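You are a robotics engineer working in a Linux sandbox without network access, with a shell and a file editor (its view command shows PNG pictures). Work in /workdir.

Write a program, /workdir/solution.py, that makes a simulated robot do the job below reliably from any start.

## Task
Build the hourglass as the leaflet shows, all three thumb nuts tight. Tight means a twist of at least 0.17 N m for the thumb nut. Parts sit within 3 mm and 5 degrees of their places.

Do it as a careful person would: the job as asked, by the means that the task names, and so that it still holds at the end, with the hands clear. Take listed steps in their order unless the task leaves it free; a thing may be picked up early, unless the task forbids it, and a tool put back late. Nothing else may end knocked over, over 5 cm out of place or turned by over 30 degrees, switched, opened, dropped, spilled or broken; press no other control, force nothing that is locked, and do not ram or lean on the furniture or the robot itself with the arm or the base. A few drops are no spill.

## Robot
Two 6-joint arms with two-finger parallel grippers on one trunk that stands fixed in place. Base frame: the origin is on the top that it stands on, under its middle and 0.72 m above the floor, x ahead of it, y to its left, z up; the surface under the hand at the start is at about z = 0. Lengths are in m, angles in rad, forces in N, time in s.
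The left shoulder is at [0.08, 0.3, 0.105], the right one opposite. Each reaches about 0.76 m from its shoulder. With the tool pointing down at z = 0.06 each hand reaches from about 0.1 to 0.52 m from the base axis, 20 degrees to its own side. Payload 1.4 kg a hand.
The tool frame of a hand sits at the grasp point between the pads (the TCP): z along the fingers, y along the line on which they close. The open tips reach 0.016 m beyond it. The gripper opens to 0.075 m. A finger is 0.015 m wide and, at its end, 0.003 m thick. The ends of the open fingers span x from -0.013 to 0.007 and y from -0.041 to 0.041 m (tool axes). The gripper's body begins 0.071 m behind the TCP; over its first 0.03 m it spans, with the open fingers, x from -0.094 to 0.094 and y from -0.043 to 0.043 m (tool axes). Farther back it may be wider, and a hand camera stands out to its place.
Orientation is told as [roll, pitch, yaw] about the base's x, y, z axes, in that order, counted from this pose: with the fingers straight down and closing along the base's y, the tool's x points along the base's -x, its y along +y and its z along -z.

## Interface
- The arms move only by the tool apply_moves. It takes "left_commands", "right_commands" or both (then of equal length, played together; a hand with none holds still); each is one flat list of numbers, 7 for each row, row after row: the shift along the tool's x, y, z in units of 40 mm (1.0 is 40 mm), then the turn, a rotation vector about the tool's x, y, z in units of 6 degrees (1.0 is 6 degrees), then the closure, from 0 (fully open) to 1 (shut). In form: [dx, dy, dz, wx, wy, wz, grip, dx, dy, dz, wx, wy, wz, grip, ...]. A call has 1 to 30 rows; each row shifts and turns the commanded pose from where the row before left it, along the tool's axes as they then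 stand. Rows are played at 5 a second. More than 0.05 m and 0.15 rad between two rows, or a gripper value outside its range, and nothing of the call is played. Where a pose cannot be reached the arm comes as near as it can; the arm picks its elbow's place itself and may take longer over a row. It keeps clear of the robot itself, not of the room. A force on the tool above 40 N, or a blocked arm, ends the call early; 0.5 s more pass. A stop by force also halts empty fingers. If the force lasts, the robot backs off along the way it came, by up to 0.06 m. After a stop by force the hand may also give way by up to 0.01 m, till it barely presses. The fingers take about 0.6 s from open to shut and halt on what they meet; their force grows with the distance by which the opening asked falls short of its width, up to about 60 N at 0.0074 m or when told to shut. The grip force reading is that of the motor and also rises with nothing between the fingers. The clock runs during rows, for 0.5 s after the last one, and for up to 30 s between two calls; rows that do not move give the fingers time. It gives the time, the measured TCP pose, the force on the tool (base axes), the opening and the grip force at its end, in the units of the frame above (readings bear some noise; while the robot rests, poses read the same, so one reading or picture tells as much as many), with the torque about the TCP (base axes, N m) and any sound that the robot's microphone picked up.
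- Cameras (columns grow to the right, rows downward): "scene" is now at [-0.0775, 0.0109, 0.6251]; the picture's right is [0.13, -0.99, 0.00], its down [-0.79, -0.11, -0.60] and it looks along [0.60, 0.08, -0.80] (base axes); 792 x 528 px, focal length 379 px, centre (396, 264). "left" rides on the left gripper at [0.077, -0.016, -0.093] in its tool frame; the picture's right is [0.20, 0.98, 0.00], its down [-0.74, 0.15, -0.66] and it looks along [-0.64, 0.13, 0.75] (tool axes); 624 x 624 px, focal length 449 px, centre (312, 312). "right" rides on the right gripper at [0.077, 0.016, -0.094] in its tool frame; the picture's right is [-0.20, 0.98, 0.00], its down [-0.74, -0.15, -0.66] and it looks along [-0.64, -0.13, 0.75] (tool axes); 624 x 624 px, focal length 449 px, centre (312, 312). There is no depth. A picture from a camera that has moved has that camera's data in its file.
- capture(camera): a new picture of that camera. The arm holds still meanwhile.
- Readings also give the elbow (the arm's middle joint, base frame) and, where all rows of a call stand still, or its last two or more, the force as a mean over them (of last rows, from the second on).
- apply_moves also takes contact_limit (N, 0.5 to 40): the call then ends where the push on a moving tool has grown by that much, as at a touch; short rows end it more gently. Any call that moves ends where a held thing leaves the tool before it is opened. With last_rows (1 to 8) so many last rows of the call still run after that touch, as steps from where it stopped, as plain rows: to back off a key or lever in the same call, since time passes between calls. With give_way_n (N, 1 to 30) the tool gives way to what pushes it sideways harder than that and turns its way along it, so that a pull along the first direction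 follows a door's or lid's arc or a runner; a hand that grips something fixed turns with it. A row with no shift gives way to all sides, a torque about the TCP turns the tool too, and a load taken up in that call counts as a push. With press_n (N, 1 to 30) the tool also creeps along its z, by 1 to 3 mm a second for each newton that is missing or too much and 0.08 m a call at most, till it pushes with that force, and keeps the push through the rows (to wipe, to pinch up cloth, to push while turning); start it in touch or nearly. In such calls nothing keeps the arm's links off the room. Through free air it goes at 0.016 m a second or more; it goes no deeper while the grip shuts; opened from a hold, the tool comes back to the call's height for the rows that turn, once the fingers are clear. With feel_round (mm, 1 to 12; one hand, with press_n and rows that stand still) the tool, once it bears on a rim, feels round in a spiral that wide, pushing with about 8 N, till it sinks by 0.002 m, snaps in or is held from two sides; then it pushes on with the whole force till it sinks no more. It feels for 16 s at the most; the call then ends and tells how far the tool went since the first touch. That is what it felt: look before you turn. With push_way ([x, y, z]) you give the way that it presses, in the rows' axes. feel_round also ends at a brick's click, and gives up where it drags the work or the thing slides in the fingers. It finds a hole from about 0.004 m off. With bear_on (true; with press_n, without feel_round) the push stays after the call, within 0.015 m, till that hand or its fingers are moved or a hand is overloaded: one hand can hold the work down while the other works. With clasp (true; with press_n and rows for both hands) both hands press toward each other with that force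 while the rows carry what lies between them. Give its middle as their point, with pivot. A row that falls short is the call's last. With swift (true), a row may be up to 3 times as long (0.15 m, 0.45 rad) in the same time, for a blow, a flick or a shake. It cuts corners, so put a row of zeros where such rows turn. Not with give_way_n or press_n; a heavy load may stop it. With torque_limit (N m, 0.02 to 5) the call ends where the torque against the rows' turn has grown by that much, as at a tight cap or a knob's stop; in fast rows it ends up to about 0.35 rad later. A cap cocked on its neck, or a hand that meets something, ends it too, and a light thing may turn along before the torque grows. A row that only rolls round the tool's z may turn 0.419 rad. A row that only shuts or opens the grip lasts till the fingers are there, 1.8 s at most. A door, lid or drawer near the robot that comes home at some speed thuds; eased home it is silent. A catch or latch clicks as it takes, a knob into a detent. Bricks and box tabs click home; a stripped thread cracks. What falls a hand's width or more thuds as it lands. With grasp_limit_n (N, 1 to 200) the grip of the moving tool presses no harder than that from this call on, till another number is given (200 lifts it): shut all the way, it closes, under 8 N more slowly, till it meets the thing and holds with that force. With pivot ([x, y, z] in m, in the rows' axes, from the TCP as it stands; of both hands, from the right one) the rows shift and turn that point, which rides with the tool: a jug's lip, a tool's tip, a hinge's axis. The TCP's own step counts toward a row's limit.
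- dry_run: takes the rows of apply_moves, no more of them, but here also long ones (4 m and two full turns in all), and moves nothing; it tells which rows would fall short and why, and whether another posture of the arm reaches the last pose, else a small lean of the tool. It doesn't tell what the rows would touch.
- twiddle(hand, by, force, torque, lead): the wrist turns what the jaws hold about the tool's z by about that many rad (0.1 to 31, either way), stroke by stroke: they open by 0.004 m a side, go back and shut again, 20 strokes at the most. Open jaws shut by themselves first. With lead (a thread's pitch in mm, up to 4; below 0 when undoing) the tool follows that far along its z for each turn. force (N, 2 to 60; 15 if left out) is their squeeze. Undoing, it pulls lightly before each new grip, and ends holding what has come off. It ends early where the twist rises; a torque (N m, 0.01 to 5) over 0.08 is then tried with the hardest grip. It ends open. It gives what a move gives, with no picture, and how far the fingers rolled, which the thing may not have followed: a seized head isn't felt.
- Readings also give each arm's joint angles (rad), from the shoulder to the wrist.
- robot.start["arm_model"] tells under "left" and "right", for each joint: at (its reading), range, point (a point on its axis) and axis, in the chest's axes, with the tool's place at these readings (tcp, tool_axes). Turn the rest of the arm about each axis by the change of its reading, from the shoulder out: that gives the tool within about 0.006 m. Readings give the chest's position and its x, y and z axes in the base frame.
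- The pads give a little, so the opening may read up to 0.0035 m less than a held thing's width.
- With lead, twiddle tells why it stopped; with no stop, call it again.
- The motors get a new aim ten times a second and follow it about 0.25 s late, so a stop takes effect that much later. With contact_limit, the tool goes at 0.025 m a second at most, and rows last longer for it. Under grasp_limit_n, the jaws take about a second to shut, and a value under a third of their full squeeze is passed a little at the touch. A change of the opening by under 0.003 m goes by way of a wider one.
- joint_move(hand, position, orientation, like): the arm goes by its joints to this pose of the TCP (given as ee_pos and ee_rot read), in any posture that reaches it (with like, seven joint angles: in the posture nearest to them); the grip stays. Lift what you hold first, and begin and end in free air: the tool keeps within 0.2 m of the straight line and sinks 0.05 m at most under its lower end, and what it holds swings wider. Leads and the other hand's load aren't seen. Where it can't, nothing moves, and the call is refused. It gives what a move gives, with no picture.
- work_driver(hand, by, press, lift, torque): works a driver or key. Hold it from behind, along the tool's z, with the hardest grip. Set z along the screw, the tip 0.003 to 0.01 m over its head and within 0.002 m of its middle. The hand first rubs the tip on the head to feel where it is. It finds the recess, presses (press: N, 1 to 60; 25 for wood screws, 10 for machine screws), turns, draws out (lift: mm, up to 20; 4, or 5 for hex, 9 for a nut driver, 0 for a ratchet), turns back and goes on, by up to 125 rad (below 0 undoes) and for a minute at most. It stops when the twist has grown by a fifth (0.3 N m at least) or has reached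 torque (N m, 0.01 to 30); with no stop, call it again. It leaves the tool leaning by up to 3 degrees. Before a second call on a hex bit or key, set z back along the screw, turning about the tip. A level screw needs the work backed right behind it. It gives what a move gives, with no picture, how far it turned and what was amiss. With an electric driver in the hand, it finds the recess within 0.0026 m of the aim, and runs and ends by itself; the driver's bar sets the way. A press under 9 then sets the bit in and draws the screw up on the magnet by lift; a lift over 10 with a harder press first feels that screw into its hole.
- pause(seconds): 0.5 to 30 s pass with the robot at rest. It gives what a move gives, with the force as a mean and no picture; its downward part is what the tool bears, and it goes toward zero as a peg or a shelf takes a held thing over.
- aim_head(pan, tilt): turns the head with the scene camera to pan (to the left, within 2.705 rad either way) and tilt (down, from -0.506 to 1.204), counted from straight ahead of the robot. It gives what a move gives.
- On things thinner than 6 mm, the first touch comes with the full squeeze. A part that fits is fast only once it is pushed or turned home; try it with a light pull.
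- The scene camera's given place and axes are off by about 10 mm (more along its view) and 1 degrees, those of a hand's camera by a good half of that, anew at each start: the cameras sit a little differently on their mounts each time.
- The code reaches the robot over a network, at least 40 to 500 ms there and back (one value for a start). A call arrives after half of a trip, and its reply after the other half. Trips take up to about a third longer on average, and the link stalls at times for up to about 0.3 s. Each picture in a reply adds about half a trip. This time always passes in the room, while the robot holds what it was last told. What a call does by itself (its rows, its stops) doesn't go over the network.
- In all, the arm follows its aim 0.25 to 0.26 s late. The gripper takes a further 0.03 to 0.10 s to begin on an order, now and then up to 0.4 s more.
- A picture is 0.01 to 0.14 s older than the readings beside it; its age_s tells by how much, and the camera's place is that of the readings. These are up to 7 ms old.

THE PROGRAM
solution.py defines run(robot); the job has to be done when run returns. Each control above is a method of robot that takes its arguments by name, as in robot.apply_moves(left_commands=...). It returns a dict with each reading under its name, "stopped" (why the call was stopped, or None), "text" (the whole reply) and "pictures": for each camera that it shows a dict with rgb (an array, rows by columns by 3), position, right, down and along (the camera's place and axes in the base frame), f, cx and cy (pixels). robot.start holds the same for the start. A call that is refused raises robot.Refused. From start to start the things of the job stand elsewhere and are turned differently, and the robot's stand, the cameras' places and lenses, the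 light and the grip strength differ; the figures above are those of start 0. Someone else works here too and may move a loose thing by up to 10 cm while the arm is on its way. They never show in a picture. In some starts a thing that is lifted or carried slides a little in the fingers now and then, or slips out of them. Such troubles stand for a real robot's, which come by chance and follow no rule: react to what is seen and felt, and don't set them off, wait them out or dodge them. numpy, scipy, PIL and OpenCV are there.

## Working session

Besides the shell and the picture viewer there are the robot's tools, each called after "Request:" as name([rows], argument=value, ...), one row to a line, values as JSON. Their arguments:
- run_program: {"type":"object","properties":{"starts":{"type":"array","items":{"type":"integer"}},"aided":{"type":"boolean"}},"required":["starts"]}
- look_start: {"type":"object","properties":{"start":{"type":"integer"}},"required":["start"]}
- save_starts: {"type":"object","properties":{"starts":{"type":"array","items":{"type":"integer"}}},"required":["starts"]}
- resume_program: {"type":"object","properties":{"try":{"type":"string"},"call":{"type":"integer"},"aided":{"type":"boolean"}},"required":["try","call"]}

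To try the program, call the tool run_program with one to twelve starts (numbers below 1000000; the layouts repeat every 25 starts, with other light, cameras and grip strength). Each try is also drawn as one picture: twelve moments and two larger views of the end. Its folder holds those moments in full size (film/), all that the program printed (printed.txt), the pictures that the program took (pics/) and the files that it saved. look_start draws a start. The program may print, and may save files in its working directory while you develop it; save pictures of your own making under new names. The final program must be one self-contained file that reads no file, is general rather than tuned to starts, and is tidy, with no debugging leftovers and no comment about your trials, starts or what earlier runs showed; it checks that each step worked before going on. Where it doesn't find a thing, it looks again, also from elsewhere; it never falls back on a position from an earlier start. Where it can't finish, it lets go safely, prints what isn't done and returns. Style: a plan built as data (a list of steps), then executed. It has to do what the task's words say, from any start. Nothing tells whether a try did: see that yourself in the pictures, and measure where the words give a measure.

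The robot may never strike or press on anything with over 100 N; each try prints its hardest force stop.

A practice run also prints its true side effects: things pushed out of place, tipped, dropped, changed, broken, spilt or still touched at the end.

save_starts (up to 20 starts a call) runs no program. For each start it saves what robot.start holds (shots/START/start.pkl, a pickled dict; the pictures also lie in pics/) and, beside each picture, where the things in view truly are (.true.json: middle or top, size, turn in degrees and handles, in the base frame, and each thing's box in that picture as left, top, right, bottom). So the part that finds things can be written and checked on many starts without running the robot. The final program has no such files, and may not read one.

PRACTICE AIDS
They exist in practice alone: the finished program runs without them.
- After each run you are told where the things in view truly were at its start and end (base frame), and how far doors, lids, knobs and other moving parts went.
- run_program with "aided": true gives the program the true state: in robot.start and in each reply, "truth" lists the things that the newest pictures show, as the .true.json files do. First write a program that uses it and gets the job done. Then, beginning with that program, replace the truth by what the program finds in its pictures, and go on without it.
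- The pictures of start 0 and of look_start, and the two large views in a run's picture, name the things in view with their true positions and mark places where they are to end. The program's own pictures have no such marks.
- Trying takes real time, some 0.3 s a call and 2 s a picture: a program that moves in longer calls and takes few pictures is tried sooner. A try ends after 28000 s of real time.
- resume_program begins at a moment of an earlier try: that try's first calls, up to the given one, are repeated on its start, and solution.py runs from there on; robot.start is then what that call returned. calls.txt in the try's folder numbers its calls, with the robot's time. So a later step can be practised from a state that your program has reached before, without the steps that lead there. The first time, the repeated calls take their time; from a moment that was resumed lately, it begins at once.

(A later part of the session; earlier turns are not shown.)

```bash
cd /workdir; cat src/70_world.py src/80_room.py
```

```text
# ------------------------------------------------------------------- world

INVENTORY = [FOOT, TOP, LEAFLET, BOARD, PLANT, BULB] + 3 * [COLUMN, COLLAR, NUT] + 2 * [CORK]
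SCENERY = (LEAFLET, BOARD, PLANT)
WALL_BEHIND_LEAFLET = 0.21


def model_doubt(shape):
    """How far the best fit of a shape's model may lie from the truth."""
    return doubt(4, 4, 1.5, 1.5) if shape in SCENERY else doubt(0.15, 0.3, 0.2, 0.1)


@dataclass
class Rest:
    """A way in which a shape can rest on the table, and how exactly it does."""
    pose: np.ndarray
    sigmas: np.ndarray


def upright_rests(shape):
    if shape in (BULB, COLUMN):
        return [Rest(shift(z=BOARD_HEIGHT * (shape is COLUMN)), doubt(0, 5, 0.2))]
    period, count = {FOOT: (120, 20), TOP: (120, 15), LEAFLET: (180, 40),
                     BOARD: (180, 18)}.get(shape, (0, 1))
    return [Rest(turn(Z, i * period * DEG / count), doubt(0, 0.1, 0.05, period / count))
            for i in range(count)]


def fallen_rests(shape):
    """Lying on its side; the bulb may also lean, and a nut may lie on its dome."""
    if shape not in (BULB, COLUMN, COLLAR, NUT):
        return []
    pivot = 0.03 if shape is BULB else shape.height / 2
    yaws = np.arange(0, 360 if shape in (BULB, NUT) else 180, 12 if shape.height > 0.1 else 20)
    tilts = {BULB: [(90, 2), (50, 12)]}.get(shape, [(90, 2)])
    rests = [Rest(shift(z=shape.radius) @ turn(Z, yaw * DEG) @ turn(Y, tilt * DEG) @ shift(z=-pivot),
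                  doubt(0, 2 + spread / 4, spread, 8))
             for yaw in yaws for tilt, spread in tilts]
    if shape is NUT:
        rests.append(Rest(shift(z=shape.height) @ POINT_DOWN, doubt(0, 1, 10)))
    return rests


class World:
    """The robot, the things about it, and what its cameras tell of them."""

    def __init__(self, robot):
        self.robot = robot
        self.estimate = Estimate()
        self.base, self.head = Anchor(self.estimate), Anchor(self.estimate)
        self.arms = {side: Arm(self.estimate, side, robot.start) for side in ("left", "right")}
        self.cameras = {side: arm.camera for side, arm in self.arms.items()}
        self.cameras["scene"] = Frame(self.head, np.eye(4), doubt(7, 14, 0.7, 0.7))
        self.things = [Thing(self.base, shape) for shape in INVENTORY]
        self.foot, self.top, self.leaflet, self.board, self.plant, self.bulb = self.things[:6]
        self.table_tones = {}
        self.pictures = 0
        self.eye = self.picture = None

    def all_of(self, shape):
        return [thing for thing in self.things if thing.shape is shape]

    def found(self):
        return [thing for thing in self.things if thing.found]

    def loose(self, shape):
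        return [thing for thing in self.all_of(shape) if thing.found and not thing.fitted]

    def assembly(self):
        return [self.foot] + [thing for thing in self.things if thing.fitted]

    def sees(self, thing):
        return thing.seen_at == self.pictures

    def padding(self, thing):
        """Room to leave about a thing for what is not known of it."""
        return 8 * MM if thing.shape in SCENERY else 0.0 if thing.seen_near else 4 * MM

    def wall(self):
        """The plane of the wall behind the leaflet, as a normal and an offset."""
        if not self.leaflet.found:
            return np.array([0, 0, 0, 1.0])
        front = self.leaflet.pose
        return np.r_[front[:3, 1], WALL_BEHIND_LEAFLET - front[:3, 1] @ front[:3, 3]]

    def look(self, eye, things=None):
        """Takes a picture and refines these things, or all that it shows."""
        self.take_in(eye, self.robot.capture(camera=eye)["pictures"][eye], things)

    def take_in(self, eye, shot, things=None):
        told = camera_pose(shot["position"], [shot["right"], shot["down"], shot["along"]])
        self.eye, self.picture = eye, Picture(shot)
        self.pictures += 1
        if eye == "scene":
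            self.head.pose = told
        else:
            self.arms[eye].note(told @ inverse(self.arms[eye].mount))
            self.find_fingertips(self.arms[eye])
        self.learn_table_tone()
        for thing in [thing for thing in things or self.found() if not self.observe(thing, True)]:
            self.observe(thing)

    def find_fingertips(self, arm):
        """Learns from the open fingers in the picture how the camera sits on the hand."""
        if arm.knows_tips or arm.gap < FULL_GAP - MM:
            return
        sighting = Matcher(self.picture, OPEN_FINGERS).fit(arm.tips.pose_in(self.camera),
                                                           arm.tips.covariance_in(self.camera))
        if sighting.support > 0.75:
            arm.tips.measure(self.camera, *sighting.softened(doubt(0.1, 0.2, 1.5, 1.5)))
            arm.knows_tips = True

    @property
    def camera(self):
        return self.cameras[self.eye]

    def learn_table_tone(self):
        spots = np.array(list(itertools.product(np.arange(0.1, 0.55, 0.02),
                                                np.arange(-0.55, 0.55, 0.02), [0])))
        spots = carry(inverse(self.camera.pose), spots)
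        spots = spots[self.matcher(None).visible(spots)]
        tones = self.table_tones.setdefault(self.eye, [])
        if len(spots) > 60:
            x, y = self.picture.project(spots).astype(int).T
            tone = self.picture.tone[y, x]
            tone = tone[(tone[:, 2] > 4.2) & (tone[:, 0] > -0.3)]
            if len(tone) > 30:
                tones.append(np.median(tone[tone[:, 0] <= np.median(tone[:, 0]) + 0.02], axis=0))
        self.picture.table_tone = np.median(tones or [[-0.1, -0.03, 4.8]], axis=0)

    def matcher(self, shape, but=None):
        """A matcher for the last picture that knows what stands in the way."""
        screens = [(solid, thing.pose, 0.3 * MM) for thing in self.found() if thing is not but
                   for solid in thing.shape.solids]
        for side, arm in self.arms.items():
            own = side == self.eye
            screens += [(solid, arm.frames[link] @ local, 0.5 * MM if own else 10 * MM)
                        for name, link, local, solid in arm.body(arm.gap)
                        if not own or name in ("tip", "finger", "palm")]
        camera = self.camera.pose
        intos = [inverse(pose) @ camera for _, pose, _ in screens]
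        return Matcher(self.picture, shape,
                       [(solid, into, (solid.centre - into[:3, 3]) @ into[:3, :3], margin)
                        for (solid, _, margin), into in zip(screens, intos)])

    def observe(self, thing, only_if_sure=False):
        """Fits the thing to the last picture; gives whether it was there, or None if hidden."""
        pose = thing.pose_in(self.camera)
        ends = carry(pose, np.outer([0, 0.5, 1], [0, 0, thing.shape.height]))
        if not self.picture.shows(ends, -100).any():
            return None
        if self.eye != "scene" and not thing.seen_near and only_if_sure:
            thing.loosen(thing.leeway())
        covariance = thing.covariance_in(self.camera) + np.diag(model_doubt(thing.shape) ** 2)
        stir = twist_axes(thing.parent.pose_in(self.camera)) @ thing.leeway()
        matcher = self.matcher(thing.shape, thing)
        for scale in (1, 5):
            sighting = matcher.fit(pose, covariance + scale ** 2 * stir @ stir.T)
            if only_if_sure and not (sighting.convincing(thing.shape) and sighting.support > SURE
                                     and sighting.surprise(pose, covariance) < 25):
                return None
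            if sighting.convincing(thing.shape, strictly=scale > 1):
                if sighting.surprise(pose, covariance) > 40:
                    thing.loosen(3 * scale * thing.leeway())
                self.accept(thing, sighting)
                return True
            if sighting.shown < 0.6:
                return None
        thing.misses += 1
        return False

    def forget(self, thing):
        thing.put(self.base, None, np.zeros(6))
        thing.misses, thing.fitted = 0, False

    def accept(self, thing, sighting):
        thing.measure(self.camera, *sighting.softened(model_doubt(thing.shape)))
        thing.misses, thing.seen_at = 0, self.pictures
        thing.sightings += 1
        thing.seen_near |= self.eye != "scene"

    def in_reach(self, spots):
        """Which places of the table could hold a part."""
        near = np.min([norm(spots[:, :2] - arm.base[:2]) for arm in self.arms.values()], 0)
        inside = (near < 0.85) & (spots[:, 0] > -0.12)
        if self.leaflet.found:
            front = self.leaflet.pose
            inside &= (spots[:, :2] - front[:2, 3]) @ front[:2, 1] > -WALL_BEHIND_LEAFLET - 0.03
        return inside

    def is_taken(self, shape, pose):
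        """Whether something else is known to be where this would be."""
        middle = (pose @ shift(z=min(shape.height / 2, 0.03)))[:3, 3]
        robot = [(arm.base, 0.075) for arm in self.arms.values()] + [(np.zeros(3), 0.06)]
        if any(norm(middle[:2] - centre[:2]) < radius for centre, radius in robot):
            return True
        for thing in self.found():
            local = carry(inverse(thing.pose), middle[None])[0]
            if thing.shape is BOARD:
                if shape in (CORK, TOP, FOOT) and (abs(local[:2]) < [0.09, 0.07]).all():
                    return True
            elif shape not in SCENERY:
                balls = thing.shape.balls
                room = 0.5 * min(shape.radius, 0.06)
                if (norm(balls[:, :3] - local) < balls[:, 3] + room).any():
                    return True
        return False

    def discover(self, shape, fallen=False, around=None):
        """Searches the last picture for things of this shape that are not found yet."""
        wanted = [thing for thing in self.all_of(shape) if not thing.found]
        rests = fallen_rests(shape) if fallen else upright_rests(shape)
        if not wanted or not rests:
            return
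        camera = self.camera.pose
        table = inverse(camera)
        size = 3 * TILE if shape is LEAFLET else TILE
        tiles = np.array(list(itertools.product(np.arange(-0.08, 0.9, size),
                                                np.arange(-0.96, 1.0, size), [0])))
        useful = self.in_reach(tiles) & self.picture.shows(carry(table, tiles), -40)
        if around is not None:
            useful &= norm(tiles[:, :2] - around[:2]) < 0.16
        sightings = []
        for pose, rest in self.candidates(shape, rests, table, tiles[useful, :2], size):
            sigmas = twist_axes(table) * (rest.sigmas + doubt(5, 3, 0.7))
            sighting = self.matcher(shape).fit(pose, sigmas @ sigmas.T)
            if sighting.convincing(shape, strictly=True):
                sightings.append((self.merit(shape, sighting), sighting, rest))
        for merit, sighting, rest in sorted(sightings, key=lambda entry: -entry[0]):
            pose = self.camera.pose @ sighting.pose
            level = rest.pose.copy()
            if fallen:
                level = turn(Z, heading(pose[:3, 2]) - heading(rest.pose[:3, 2])) @ rest.pose
            elif rest.sigmas[5]:
                level = turn(Z, heading(pose[:3, 0]))
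            level[:2, 3] = pose[:2, 3]
            if wanted and merit > 0 and not self.is_taken(shape, pose):
                thing = wanted.pop(0)
                thing.put(self.base, level, rest.sigmas * [1, 1, 1, 1, 1, 3] + doubt(50))
                thing.seen_near, thing.sightings = False, 0
                self.accept(thing, sighting)
                if self.is_double(thing):
                    self.forget(thing)
                    wanted.append(thing)

    def is_double(self, thing):
        """Whether it has turned out to be a thing that was found before."""
        return any(other is not thing and other.found and other.sightings >= thing.sightings
                   and norm(other.middle - thing.middle) < 11 * MM
                   for other in self.all_of(thing.shape))

    def candidates(self, shape, rests, table, tiles, size):
        """A few promising (pose, rest) for the shape, well apart from each other."""
        matcher = Matcher(self.picture, shape)
        if shape in (FOOT, TOP):
            discs = Matcher(self.picture, DISC).scan(table, upright_rests(DISC), tiles, size, 2)
            tiles = [(inverse(table) @ pose)[:2, 3] for _, pose, _ in discs[:6]]
            scored = matcher.scan(table, rests, tiles, 0.012, 2)
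        else:
            level = 8 if shape is LEAFLET else 4 if len(rests) > 1 else 2
            scored = matcher.scan(table, rests, tiles, size, level)
        screened, chosen = self.matcher(shape), []
        for score, pose, rest in scored[:150]:
            ends = carry(pose, np.outer([0.2, 0.8], [0, 0, shape.height]))
            if (score > 0.2 and len(chosen) < 10
                    and all(norm(ends - other).max() > 0.012 for _, _, other in chosen)
                    and screened.visible(ends).any()
                    and not self.is_taken(shape, inverse(table) @ pose)):
                chosen.append((pose, rest, ends))
        return [(pose, rest) for pose, rest, _ in chosen]

    @staticmethod
    def merit(shape, sighting):
        """Above 0 for a sighting that is good enough to believe with no other evidence."""
        return sighting.support + 0.5 * sighting.tint - (0.6 if shape is BULB else 0.7)
# -------------------------------------------------------------------- room

AMPLE = 50 * MM
PADDING = {"link": 6 * MM, "palm": 0.0, "camera": 5 * MM, "finger": 0.0, "tip": 0.0}
HEAD_POLE = np.array([[0, 0, 0.02, 0.055], [-0.04, 0, 0.62, 0.08]]
                     + [[-0.03, 0, z, 0.045] for z in np.arange(0.08, 0.58, 0.04)])
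OWN_BALLS = [(0, np.array([[0, 0, 0.03, 0.055], [0.015, 0, 0.095, 0.055]])),
             (1, np.array([[0, 0, z, 0.04] for z in np.arange(0.04, 0.2, 0.03)]))]


def balls_of(shape, pose, padding=0.0):
    return np.c_[carry(pose, shape.balls[:, :3]), shape.balls[:, 3] + padding]


def gap_to_balls(body, poses, balls):
    """For each pose of a solid or a load, how far it is from the nearest ball."""
    gaps = np.full(len(poses), AMPLE)
    centres = carry(poses, body.centre[None])[:, 0]
    reach = body.radius + AMPLE + balls[:, 3]
    near = ((balls[:, :3] + reach[:, None] > centres.min(0))
            & (balls[:, :3] - reach[:, None] < centres.max(0))).all(1)
    balls, reach = balls[near], reach[near]
    squares = (dot(centres, centres)[:, None] - 2 * centres @ balls[:, :3].T
               + dot(balls[:, :3], balls[:, :3]))
    i, j = np.nonzero(squares < reach ** 2)
    local = np.einsum("ki,kij->kj", balls[j, :3] - poses[i, :3, 3], poses[i, :3, :3])
    np.minimum.at(gaps, i, body.distance(local) - balls[j, 3])
    return gaps


class Room:
    """The room about one arm.

    The load is a (thing, pose in the tool) that the hand carries. The fingers may
    come up to the touched things; the fingertips and the load to the grazed ones.
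    """

    def __init__(self, world, arm, gap, load=None, touched=(), grazed=()):
        self.arm, self.wall = arm, world.wall()
        self.landing = bool(touched or grazed)
        self.parts = arm.body(gap)
        if load is not None:
            self.parts += [("load", TOOL, load[1], solid) for solid in load[0].shape.solids]
        fixed = [HEAD_POLE] + [other.balls() for other in world.arms.values() if other is not arm]
        things = {thing: balls_of(thing.shape, thing.pose, world.padding(thing))
                  for thing in world.found() if load is None or thing is not load[0]}
        spared = {"finger": touched, "tip": [*touched, *grazed], "load": grazed}
        self.balls = {name: np.vstack(fixed + [balls for thing, balls in things.items()
                                               if thing not in spared.get(name, ())])
                      for name in [*PADDING, "load"]}

    def clearance(self, joints):
        """For each posture, the least distance to anything; below 0 where it collides."""
        frames = link_frames(self.arm.base, joints.reshape(-1, 6))
        wrist_out = dot(frames[:, 4, :3, 3] - self.arm.base, frames[:, 0, :3, 0])
        least = np.minimum(AMPLE, wrist_out - 40 * MM)
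        for name, link, local, solid in self.parts:
            poses = frames[:, link] @ local
            corners = carry(poses, solid.corners)
            gaps = [gap_to_balls(solid, poses, self.balls[name]),
                    (corners @ self.wall[:3] + self.wall[3]).min(1)]
            if link > 1:
                grazing = self.landing and name in ("tip", "load")
                gaps.append(corners[..., 2].min(1) + 12 * MM * grazing)
            if link == TOOL:
                gaps += [gap_to_balls(solid, inverse(frames[:, own]) @ poses, balls)
                         for own, balls in OWN_BALLS]
            least = np.minimum(least, np.min(gaps, 0) - PADDING.get(name, 0.0))
        return least.reshape(joints.shape[:-1])

    def route(self, start, goal):
        """Postures from the start to the goal, by way of raised postures where that is safer."""
        floor = min(5 * MM, self.clearance(np.array([start, goal])).min() - 1.5 * MM)
        costs = {}

        def cost(corners):
            total = 0.0
            for a, b in zip(corners, corners[1:]):
                key = (a.tobytes(), b.tobytes())
                if key not in costs:
                    postures = between(a, b, 12 * MM)
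                    clear = self.clearance(postures)
                    risk = 1 + 40 * np.exp(-np.maximum(clear, 0) / (10 * MM))
                    costs[key] = np.inf if clear.min() < floor else risk.mean() * sweep(a, b)
                total += costs[key]
                if total >= best_cost:
                    break
            return total

        def raised(joints, angle):
            return np.clip(joints - [0, angle, 0, 0, 0, 0], LOWEST + 0.05, HIGHEST - 0.05)

        lifts = sorted(itertools.product((0, 0.2, 0.45, 0.8), repeat=2), key=sum)
        best, best_cost = None, np.inf
        dice = np.random.default_rng(0)
        for i, lift in zip(range(200), itertools.cycle(lifts)):
            vias = [raised(start, lift[0]), raised(goal, lift[1])]
            if i >= len(lifts):
                if best is not None and (i > 60 or best_cost < 0.3 + 4 * sweep(start, goal)):
                    break
                vias.insert(1, raised(sum(vias) / 2 + 0.35 * dice.standard_normal(6), 0.2))
            corners = [start, *vias, goal]
            total = cost(corners)
            if total < best_cost:
                best, best_cost = corners, total
        if best is None:
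            raise Trouble("there is no free way for the arm")
        return np.vstack([between(a, b, 12 * MM) for a, b in zip(best, best[1:]) if (a != b).any()]
                         or [goal])


LEVERS = np.array([0.42, 0.42, 0.4, 0.25, 0.2, 0.13])


def sweep(start, goal):
    """About how far the hand moves between two postures."""
    return norm((goal - start) * LEVERS)


def between(start, goal, step):
    count = int(sweep(start, goal) / step) + 1
    return np.linspace(start, goal, count + 1)[1:]
```

```bash
cd /workdir; cat src/82_motion.py src/85_grasp.py
```

```text
# ------------------------------------------------------------------ motion

FRICTION = np.array([0.006, 0.013, 0.014, 0.017, 0.013, 0.012])   # as a lag, rad
STIFFNESS = np.array([80, 80, 80, 10, 10, 10])
LEAST_STEP = 0.0015
ROW_UNITS = np.repeat([40 * MM, 6 * DEG], 3)
JOINT_SETS = np.array(list(itertools.product((False, True), repeat=6))[1:])
FAST, GENTLE, SLOW = 42 * MM, 22 * MM, 7 * MM   # for each row


class Mover:
    """Drives one arm. Its joints are soft and stick, so each is aimed beyond its goal."""

    def __init__(self, world, arm):
        self.world, self.robot, self.arm = world, world.robot, arm
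        self.aims = arm.motors.copy()
        self.ways = np.zeros(6, int)                            # how each joint last moved
        self.lags = np.array([0 * FRICTION, FRICTION, -FRICTION])   # indexed by way
        self.closure = 1 - min(arm.gap / FULL_GAP, 1)
        self.reading = None

    def room(self, gap=None):
        held = self.arm.held
        return Room(self.world, self.arm, gap or self.arm.gap, held and (held, held.local))

    def play(self, aims, **options):
        """Sends the motors' aims, one for each row."""
        rows = []
        for aim in aims:
            whole = twist_to(self.arm.tool_at(aim), self.arm.tool_at(self.aims))
            count = int(max(norm(whole[:3]) / 0.045, norm(whole[3:]) / 0.135)) + 1
            tools = self.arm.tool_at(np.linspace(self.aims, aim, count + 1))
            for step in inverse(tools[:-1]) @ tools[1:]:
                rows.append([*twist_to(step, np.eye(4)) / ROW_UNITS, self.closure])
            self.aims = np.array(aim)
        for chunk in np.array_split(rows, (len(rows) + 29) // 30):
            commands = {self.arm.side + "_commands": chunk.ravel().tolist()}
            self.reading = self.robot.apply_moves(**commands, **options)
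            self.arm.read(self.reading)
            if self.reading["stopped"]:
                self.restart()
                raise Trouble(f"the {self.arm.side} arm was stopped: {self.reading['stopped']}")

    def restart(self):
        """After a stop, makes the place where the hand is its aim."""
        side = self.arm.side
        self.aims, self.ways = self.arm.motors.copy(), np.zeros(6, int)
        try:
            self.arm.read(self.robot.joint_move(
                hand=side, position=list(self.reading[side + "_ee_pos"]),
                orientation=list(self.reading[side + "_ee_rot"]),
                like=list(self.reading[side + "_joint angles"])))
        except self.robot.Refused:
            pass

    def sag(self, joints):
        return self.arm.load_torques(joints) / STIFFNESS

    def lag(self):
        """How far each joint is aimed beyond where it is, apart from the load's weight."""
        return self.aims + self.sag(self.arm.joints) - self.arm.motors

    def follow(self, postures, pace=GENTLE, free=True):
        """Moves through true postures at a pace, or a pace for each posture."""
        postures = np.vstack([self.arm.joints, postures])
        lengths = np.r_[0, np.cumsum(norm(np.diff(postures, axis=0) * LEVERS) + 1e-9)]
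        paces = np.broadcast_to(pace, len(postures) - 1)
        aims, reached, moved, mark = [], postures[0], np.zeros(6, bool), 0.0
        before = self.arm.motors
        while mark < lengths[-1]:
            ahead = (lengths[1:] >= mark) & (lengths[:-1] <= mark + 50 * MM)
            mark += min(paces[ahead].min(), 10 * MM + mark, 3 * MM + 0.55 * (lengths[-1] - mark))
            joints = np.array([np.interp(mark, lengths, column) for column in postures.T])
            change = joints - reached
            going = (abs(change) > LEAST_STEP) | (moved & (change * self.ways > 0))
            self.ways = np.where(going, np.sign(change).astype(int), self.ways)
            reached, moved = np.where(going, joints, reached), moved | going
            aim = self.arm.motors_for(reached) + self.lags[self.ways, range(6)] - self.sag(reached)
            aims.append(np.clip(np.where(moved, aim, self.aims), LOWEST, HIGHEST))
        self.play(aims + aims[-1:])
        if free:
            self.learn_lags(before)

    def learn_lags(self, before):
        for joint, lag in enumerate(self.lag()):
            way = self.ways[joint]
            if (self.arm.motors[joint] - before[joint]) * way > LEAST_STEP:
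                usual = way * FRICTION[joint]
                lag = np.clip(lag, usual - 1.2 * FRICTION[joint], usual + 1.2 * FRICTION[joint])
                self.lags[way, joint] += 0.6 * (lag - self.lags[way, joint])

    def travel(self, goal, gap=None):
        """Goes to a posture by a way that keeps clear of everything, with the jaws set so."""
        if gap is not None and abs(gap - self.arm.gap) > 2 * MM:
            if self.room(gap).clearance(self.arm.joints) < 8 * MM:
                self.withdraw()
            self.open_to(gap)
        room = self.room()
        postures = room.route(self.arm.joints, goal)
        fastest = FAST if self.arm.held is None or self.arm.held.shape.mass < 0.1 else GENTLE
        self.follow(postures, np.clip(SLOW + 0.8 * room.clearance(postures), SLOW, fastest))

    def glide(self, tools, pace=GENTLE, free=True):
        """Moves the tool along straight lines through these poses."""
        poses = [self.arm.pose]
        for tool in np.reshape(tools, (-1, 4, 4)):
            whole = twist_to(tool, poses[-1])
            count = int(norm(whole[:3]) / (15 * MM) + norm(whole[3:]) / 0.1) + 1
            poses += list(nudge(poses[-1], np.linspace(0, 1, count + 1)[1:, None] * whole))
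        postures, spare = self.arm.solve(np.array(poses[1:]))
        if spare.min() < -0.01:
            raise Trouble("the hand can't go straight on from here")
        self.follow(postures, pace, free)

    def withdraw(self):
        """Draws the hand straight out of a tight spot."""
        back = -self.arm.pose[:3, 2]
        level = unit(back * [1, 1, 0])
        ways = unit(np.array([UP, back, UP + back, level + 0.2 * UP, level + UP]))
        lengths = np.arange(5, 200, 10) * MM
        tools = shift(*(ways[:, None] * lengths[:, None]).T).swapaxes(0, 1) @ self.arm.pose
        postures, spare = self.arm.solve(tools)
        clear = self.room().clearance(postures)
        costs = np.cumsum(np.where(spare > 0.02, np.exp(-clear / (4 * MM)) + 0.1, np.inf), 1)
        costs += 30 * np.exp(-clear / (10 * MM))
        way, end = np.unravel_index(costs.argmin(), costs.shape)
        if np.isfinite(costs[way, end]):
            self.follow(postures[way, :end + 1], GENTLE * 0.7)

    def rise(self, height=0.29):
        """Lifts the hand straight up; it must lean outward to get so high."""
        start, postures = self.arm.pose, []
        outward = turn(Z, self.arm.joints[0])
        leans = outward @ turn(Y, -np.arange(0, 1.2, 0.01)) @ inverse(outward)
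        for z in np.linspace(start[2, 3], height, 12)[1:]:
            tools = leans @ start
            tools[:, :3, 3] = *start[:2, 3], z
            joints, spare = self.arm.solve(tools)
            postures.append(joints[(spare > 0.04).argmax()])
        self.follow(np.array(postures))

    def settle(self, goal, point, scale):
        """Brings the tool to the goal by small steps of as few joints as will do.

        The scale maps an error, as a twist about the point, to one that is small
        enough below 1. Gives whether it became so.
        """
        scale = scale @ twist_about(point)
        stuck = np.zeros(6)
        for _ in range(7):
            error = scale @ twist_about(-self.arm.pose[:3, 3]) @ twist_to(goal, self.arm.pose)
            if norm(error) < 1:
                return True
            steps = self.best_steps(scale @ self.arm.twists, error)
            ways = np.sign(steps).astype(int)
            onward = ways == self.ways
            lags = np.where(onward, ways * np.maximum(ways * self.lag(), 0.6 * FRICTION),
                            0.8 * self.lags[ways, range(6)])
            aim = self.arm.motors + steps + lags + stuck * ways - self.sag(self.arm.joints)
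            aim = np.clip(np.where(ways != 0, aim, self.aims), LOWEST, HIGHEST)
            before, self.ways = self.arm.motors, np.where(ways != 0, ways, self.ways)
            self.play([aim, aim])
            self.learn_lags(before)
            stuck = 0.001 * ((ways != 0) & (abs(self.arm.motors - before) < 0.0002))
        return False

    def best_steps(self, effects, error):
        """Steps that undo the error, counting what each joint adds by stopping inexactly."""
        columns = effects * JOINT_SETS[:, None]
        rows = np.swapaxes(columns, 1, 2)
        steps = np.linalg.solve(rows @ columns + np.eye(6) / 0.05 ** 2, rows @ error[:, None])
        left = error - (columns @ steps)[..., 0]
        scatter = np.where(steps[..., 0] * self.ways > 0, 0.0008, 0.0016) * norm(rows)
        return steps[(dot(left, left) + dot(scatter, scatter)).argmin(), :, 0]

    def shut(self, force):
        self.closure = 1.0
        self.play([self.aims] * 2, grasp_limit_n=force)

    def open_to(self, gap):
        self.closure = 1 - min(gap / FULL_GAP, 1)
        self.play([self.aims])


def tolerance(across, up, tilt, spin):
    """A scale for Mover.settle, from mm and degrees."""
    return np.diag(1 / doubt(across, up, tilt, spin))
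# ------------------------------------------------------------------ grasps

SPINS = np.arange(0, 360, 10) * DEG
HOVER = 60 * MM
HAND_AXES = np.array([hand_axes(azimuth * DEG, tilt * DEG) @ turn(Z, roll * DEG)
                      for azimuth in range(0, 360, 15) for tilt in (12, 22, 32, 45, 60)
                      for roll in range(0, 360, 20)])
SHUT_FINGERS = np.array([[x, y * thickness, z] for y in (-1, 1) for back in (0, 1)
                         for z, least, thickness in np.linspace((16, -7, 3), (-12, -28, 7), 12)
                         for x in [least if back else 7]]) * MM


@dataclass
class Grip:
    """A way to hold a part: the tool's pose in the part's frame, and the jaws' settings."""
    tool: np.ndarray
    width: float
    opening: float
    force: float
    penalty: float


def pinches(width, opening, force, tilts, tip_heights, asides=(0,)):
    """Grips across an upright part, with the fingertips down to some heights (mm, degrees)."""
    grips = []
    for tilt, (rank, height), aside in itertools.product(tilts, enumerate(tip_heights), asides):
        tool = hand_axes(0, tilt * DEG)
        tool[:3, 3] = -tool[:3, :3] @ PAD + [0, aside * MM, 0]
        tool[2, 3] += height * MM - carry(tool, FINGERTIPS[1].corners)[:, 2].min()
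        grips.append(Grip(tool, width * MM, opening * MM, force,
                          0.3 * rank + abs(tilt - 27) / 60))
    return grips


GRIPS = {
    CORK: pinches(40, 58, 8, (-30, -22, -15, 0, 12, 20, 27, 34, 40, 45), (2.5,)),
    BULB: pinches(24, 46, 15, (20, 27, 35, 45, 60, 75, 90), (142,)),
    COLLAR: pinches(19.6, 40, 12, (-15, 0, 12, 20, 27, 34, 42, 55, 65), (13,)),
    COLUMN: pinches(16, 38, 8, (20, 27, 35, 45, 60, 75), (85, 100)),
    TOP: pinches(53, 72, 45, (12, 17, 22, 27, 33), (3,), (41.5, -41.5)),
    NUT: pinches(24, 44, 12, (0, 12, 17, 22, 27, 33, 45, 55), (1.5,)),
}


@dataclass
class Seat:
    """Where a part belongs on the foot, and the ways by which it can be brought there."""
    shape: Shape
    pose: np.ndarray
    ways: list              # each a list of shifts from the seat, ending with none
    entry: float            # the height above the seat at which it must be in line
    slides: bool = False    # whether it may slide down the last stretch by itself
    mate: Shape = None      # the loose part, fitted before, that it must be in line with


@dataclass
class Approach:
    """Postures that lead the hand to a part or a seat."""
    cost: float
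    postures: np.ndarray = None
    spin: float = 0.0
    way: np.ndarray = None


@dataclass
class Pick:
    """Which arm takes which part, and how."""
    cost: float
    arm: Arm = None
    part: Thing = None
    grip: Grip = None
    approach: Approach = None


def cheapest(options):
    return min(options, key=lambda option: option.cost)


def stations(corners, step=20 * MM):
    """Points along a broken line."""
    corners = np.array(corners, float)
    return np.vstack([corners[0]] + [np.linspace(a, b, int(norm(b - a) / step) + 2)[1:]
                                     for a, b in zip(corners, corners[1:])])


def posture_costs(room, tools):
    """Postures for tool poses, and a cost that is infinite where they can't be taken."""
    joints, spare = room.arm.solve(tools)
    usable = spare > 0.035
    clear = np.zeros(spare.shape)
    if usable.any():
        clear[usable] = room.clearance(joints[usable])
    costs = 8 * np.exp(-np.maximum(clear, 0) / (5 * MM)) + 3 * np.exp(-abs(spare) / 0.1)
    return joints, np.where(usable & (clear > 0.5 * MM), costs, np.inf)


def pick_approaches(world, arm, part, grip):
    """For each spin about the part's axis, the way down to this grip."""
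    room = Room(world, arm, grip.opening, touched=[part])
    spins = SPINS
    if lean(part.pose) > 25 * DEG:
        spins = heading(part.pose[2]) + np.r_[0, 20, -20, 180, 160, 200] * DEG
    grasps = part.pose @ turn(Z, spins) @ grip.tool
    joints, costs = posture_costs(room, shift(z=np.linspace(HOVER, 0, 4)) @ grasps[:, None])
    costs = costs.max(1) + 6 * abs(grasps[:, 2, 1]) + grip.penalty
    return [Approach(*entry) for entry in zip(costs, joints, spins)]


def seat_approaches(world, arm, part, in_hand, gap, seat, spins=SPINS):
    """For each spin about the seat's axis, the best way to bring a held part there."""
    room = Room(world, arm, gap, (part, in_hand), grazed=world.assembly())
    best = [Approach(np.inf)] * len(spins)
    for rank, way in enumerate(seat.ways):
        way = stations(way, 12 * MM if seat.slides else 20 * MM)
        poses = shift(*way.T) @ (seat.pose @ turn(Z, spins))[:, None]
        joints, costs = posture_costs(room, world.foot.pose @ poses @ inverse(in_hand))
        costs = np.maximum.accumulate(costs, 1) + 0.2 * (rank > 0)
        may_stop = way[:, 2] < seat.entry - 15 * MM if seat.slides else norm(way) < 1e-9
        costs = np.where(may_stop, costs + way[:, 2] / (25 * MM), np.inf)
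        for i, end in enumerate(costs.argmin(1)):
            if costs[i, end] < best[i].cost:
                best[i] = Approach(costs[i, end], joints[i, :end + 1], spins[i], way[:end + 1])
    return best


def seat_spins(shape):
    return np.arange(3) * 120 * DEG if shape is TOP else SPINS


def choose_pick(world, parts, seat):
    """The pick that serves best for both taking and fitting."""
    best = Pick(np.inf)
    for arm, grip in itertools.product(world.arms.values(), GRIPS[seat.shape]):
        picks = [(part, pick) for part in parts if norm(part.middle - arm.base) < 0.8
                 for pick in pick_approaches(world, arm, part, grip) if pick.cost < best.cost]
        if not picks:
            continue
        landings = seat_approaches(world, arm, picks[0][0], inverse(grip.tool),
                                   grip.width + 8 * MM, seat)
        costs = np.array([landing.cost for landing in landings])
        for part, pick in picks:
            fitting = costs
            if seat.shape is TOP:
                fitting = costs[abs(wrap(SPINS - pick.spin, 120 * DEG)) < 5 * DEG]
            best = cheapest([best, Pick(pick.cost + fitting.min(), arm, part, grip, pick)])
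    return best


def pushes(world, arm, ring, start, goal):
    """The best way for the shut fingertips to push a ring over the foot.

    Gives the cost, and the tool's pose when it touches the ring at the start.
    """
    way = unit((goal - start) * [1, 1, 0])
    tips = carry(HAND_AXES, SHUT_FINGERS)
    heights = tips[..., 2] - tips[..., 2].min(1, keepdims=True)
    ahead = tips @ way
    low = np.where(heights < 7.5 * MM, ahead, -1)
    weights = np.exp((low - low.max(1, keepdims=True)) / (0.7 * MM))[..., None]
    front = (weights * tips).sum(1) / weights.sum(1)
    tools = HAND_AXES.copy()
    tools[:, :3, 3] = start - CORK.radius * way - front
    tools[:, 2, 3] = FOOT_HEIGHT + 2 * MM - tips[..., 2].min(1)
    tools = tools[np.where(heights < 14 * MM, ahead, -1).max(1) < low.max(1) + MM]
    steps = np.outer([-8 * MM, norm((goal - start)[:2])], way)
    joints, costs = posture_costs(Room(world, arm, 0.0, touched=[ring], grazed=[world.foot]),
                                  shift(*steps.T) @ tools[:, None])
    costs = costs.max(1) - 2 * np.exp(-norm((joints[:, 0] - arm.joints) * LEVERS) / 0.05)
    return costs.min(), tools[costs.argmin()]


def stroke(world, arm, nut):
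    """The grip and the spins, from first to last, that turn the nut farthest clockwise."""
    room = Room(world, arm, GRIPS[NUT][0].opening, touched=[nut], grazed=[world.top])
    spins = heading(nut.middle - arm.base) + np.arange(90, -91, -5) * DEG
    best, most = None, 15 * DEG
    for grip in GRIPS[NUT]:
        tools = shift(*nut.pose[:3, 3]) @ turn(Z, spins) @ grip.tool
        free = posture_costs(room, shift(z=np.array([0, 5 * MM])) @ tools[:, None])[1].max(1) < 4.5
        runs = [list(run) for fits, run in itertools.groupby(range(len(spins)), free.item) if fits]
        for run in runs:
            reach = spins[run[0]] - spins[run[-1]] - 4 * grip.penalty ** 2
            if reach > most:
                best, most = (grip, spins[run]), reach
    return best


def from_above(shape, x, y, z, entry, slides=False, mate=None):
    """A seat that is reached straight down from over the rods."""
    way = [(0, 0, ROD_TOP + 14 * MM - z), (0, 0, 0)]
    return Seat(shape, shift(x, y, z), [way], entry, slides, mate)


def between_rods(shape, entry, mate=None):
    """A seat in the foot's recess, reached from above or through a gap between the rods."""
    seat = from_above(shape, 0, 0, RECESS_FLOOR, entry, mate=mate)
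    low = entry + 14 * MM
    seat.ways += [[(*-2 * rod, low), (0, 0, low), (0, 0, 0)] for rod in RODS]
    return seat


def in_gap(rod):
    """A place for a cork ring on the foot, in the gap opposite a rod."""
    ways = [[(*-out * rod, up * MM), (0, 0, 12 * MM), (0, 0, 0)]
            for out, up in ((0.6, 30), (0.8, 14), (0, 55))]
    return Seat(CORK, shift(*-1.08 * rod, FOOT_HEIGHT), ways, 0.0)


def on_rod(shape, rod, z):
    return from_above(shape, *RODS[rod], z, ROD_TOP - z, shape is not NUT)
```

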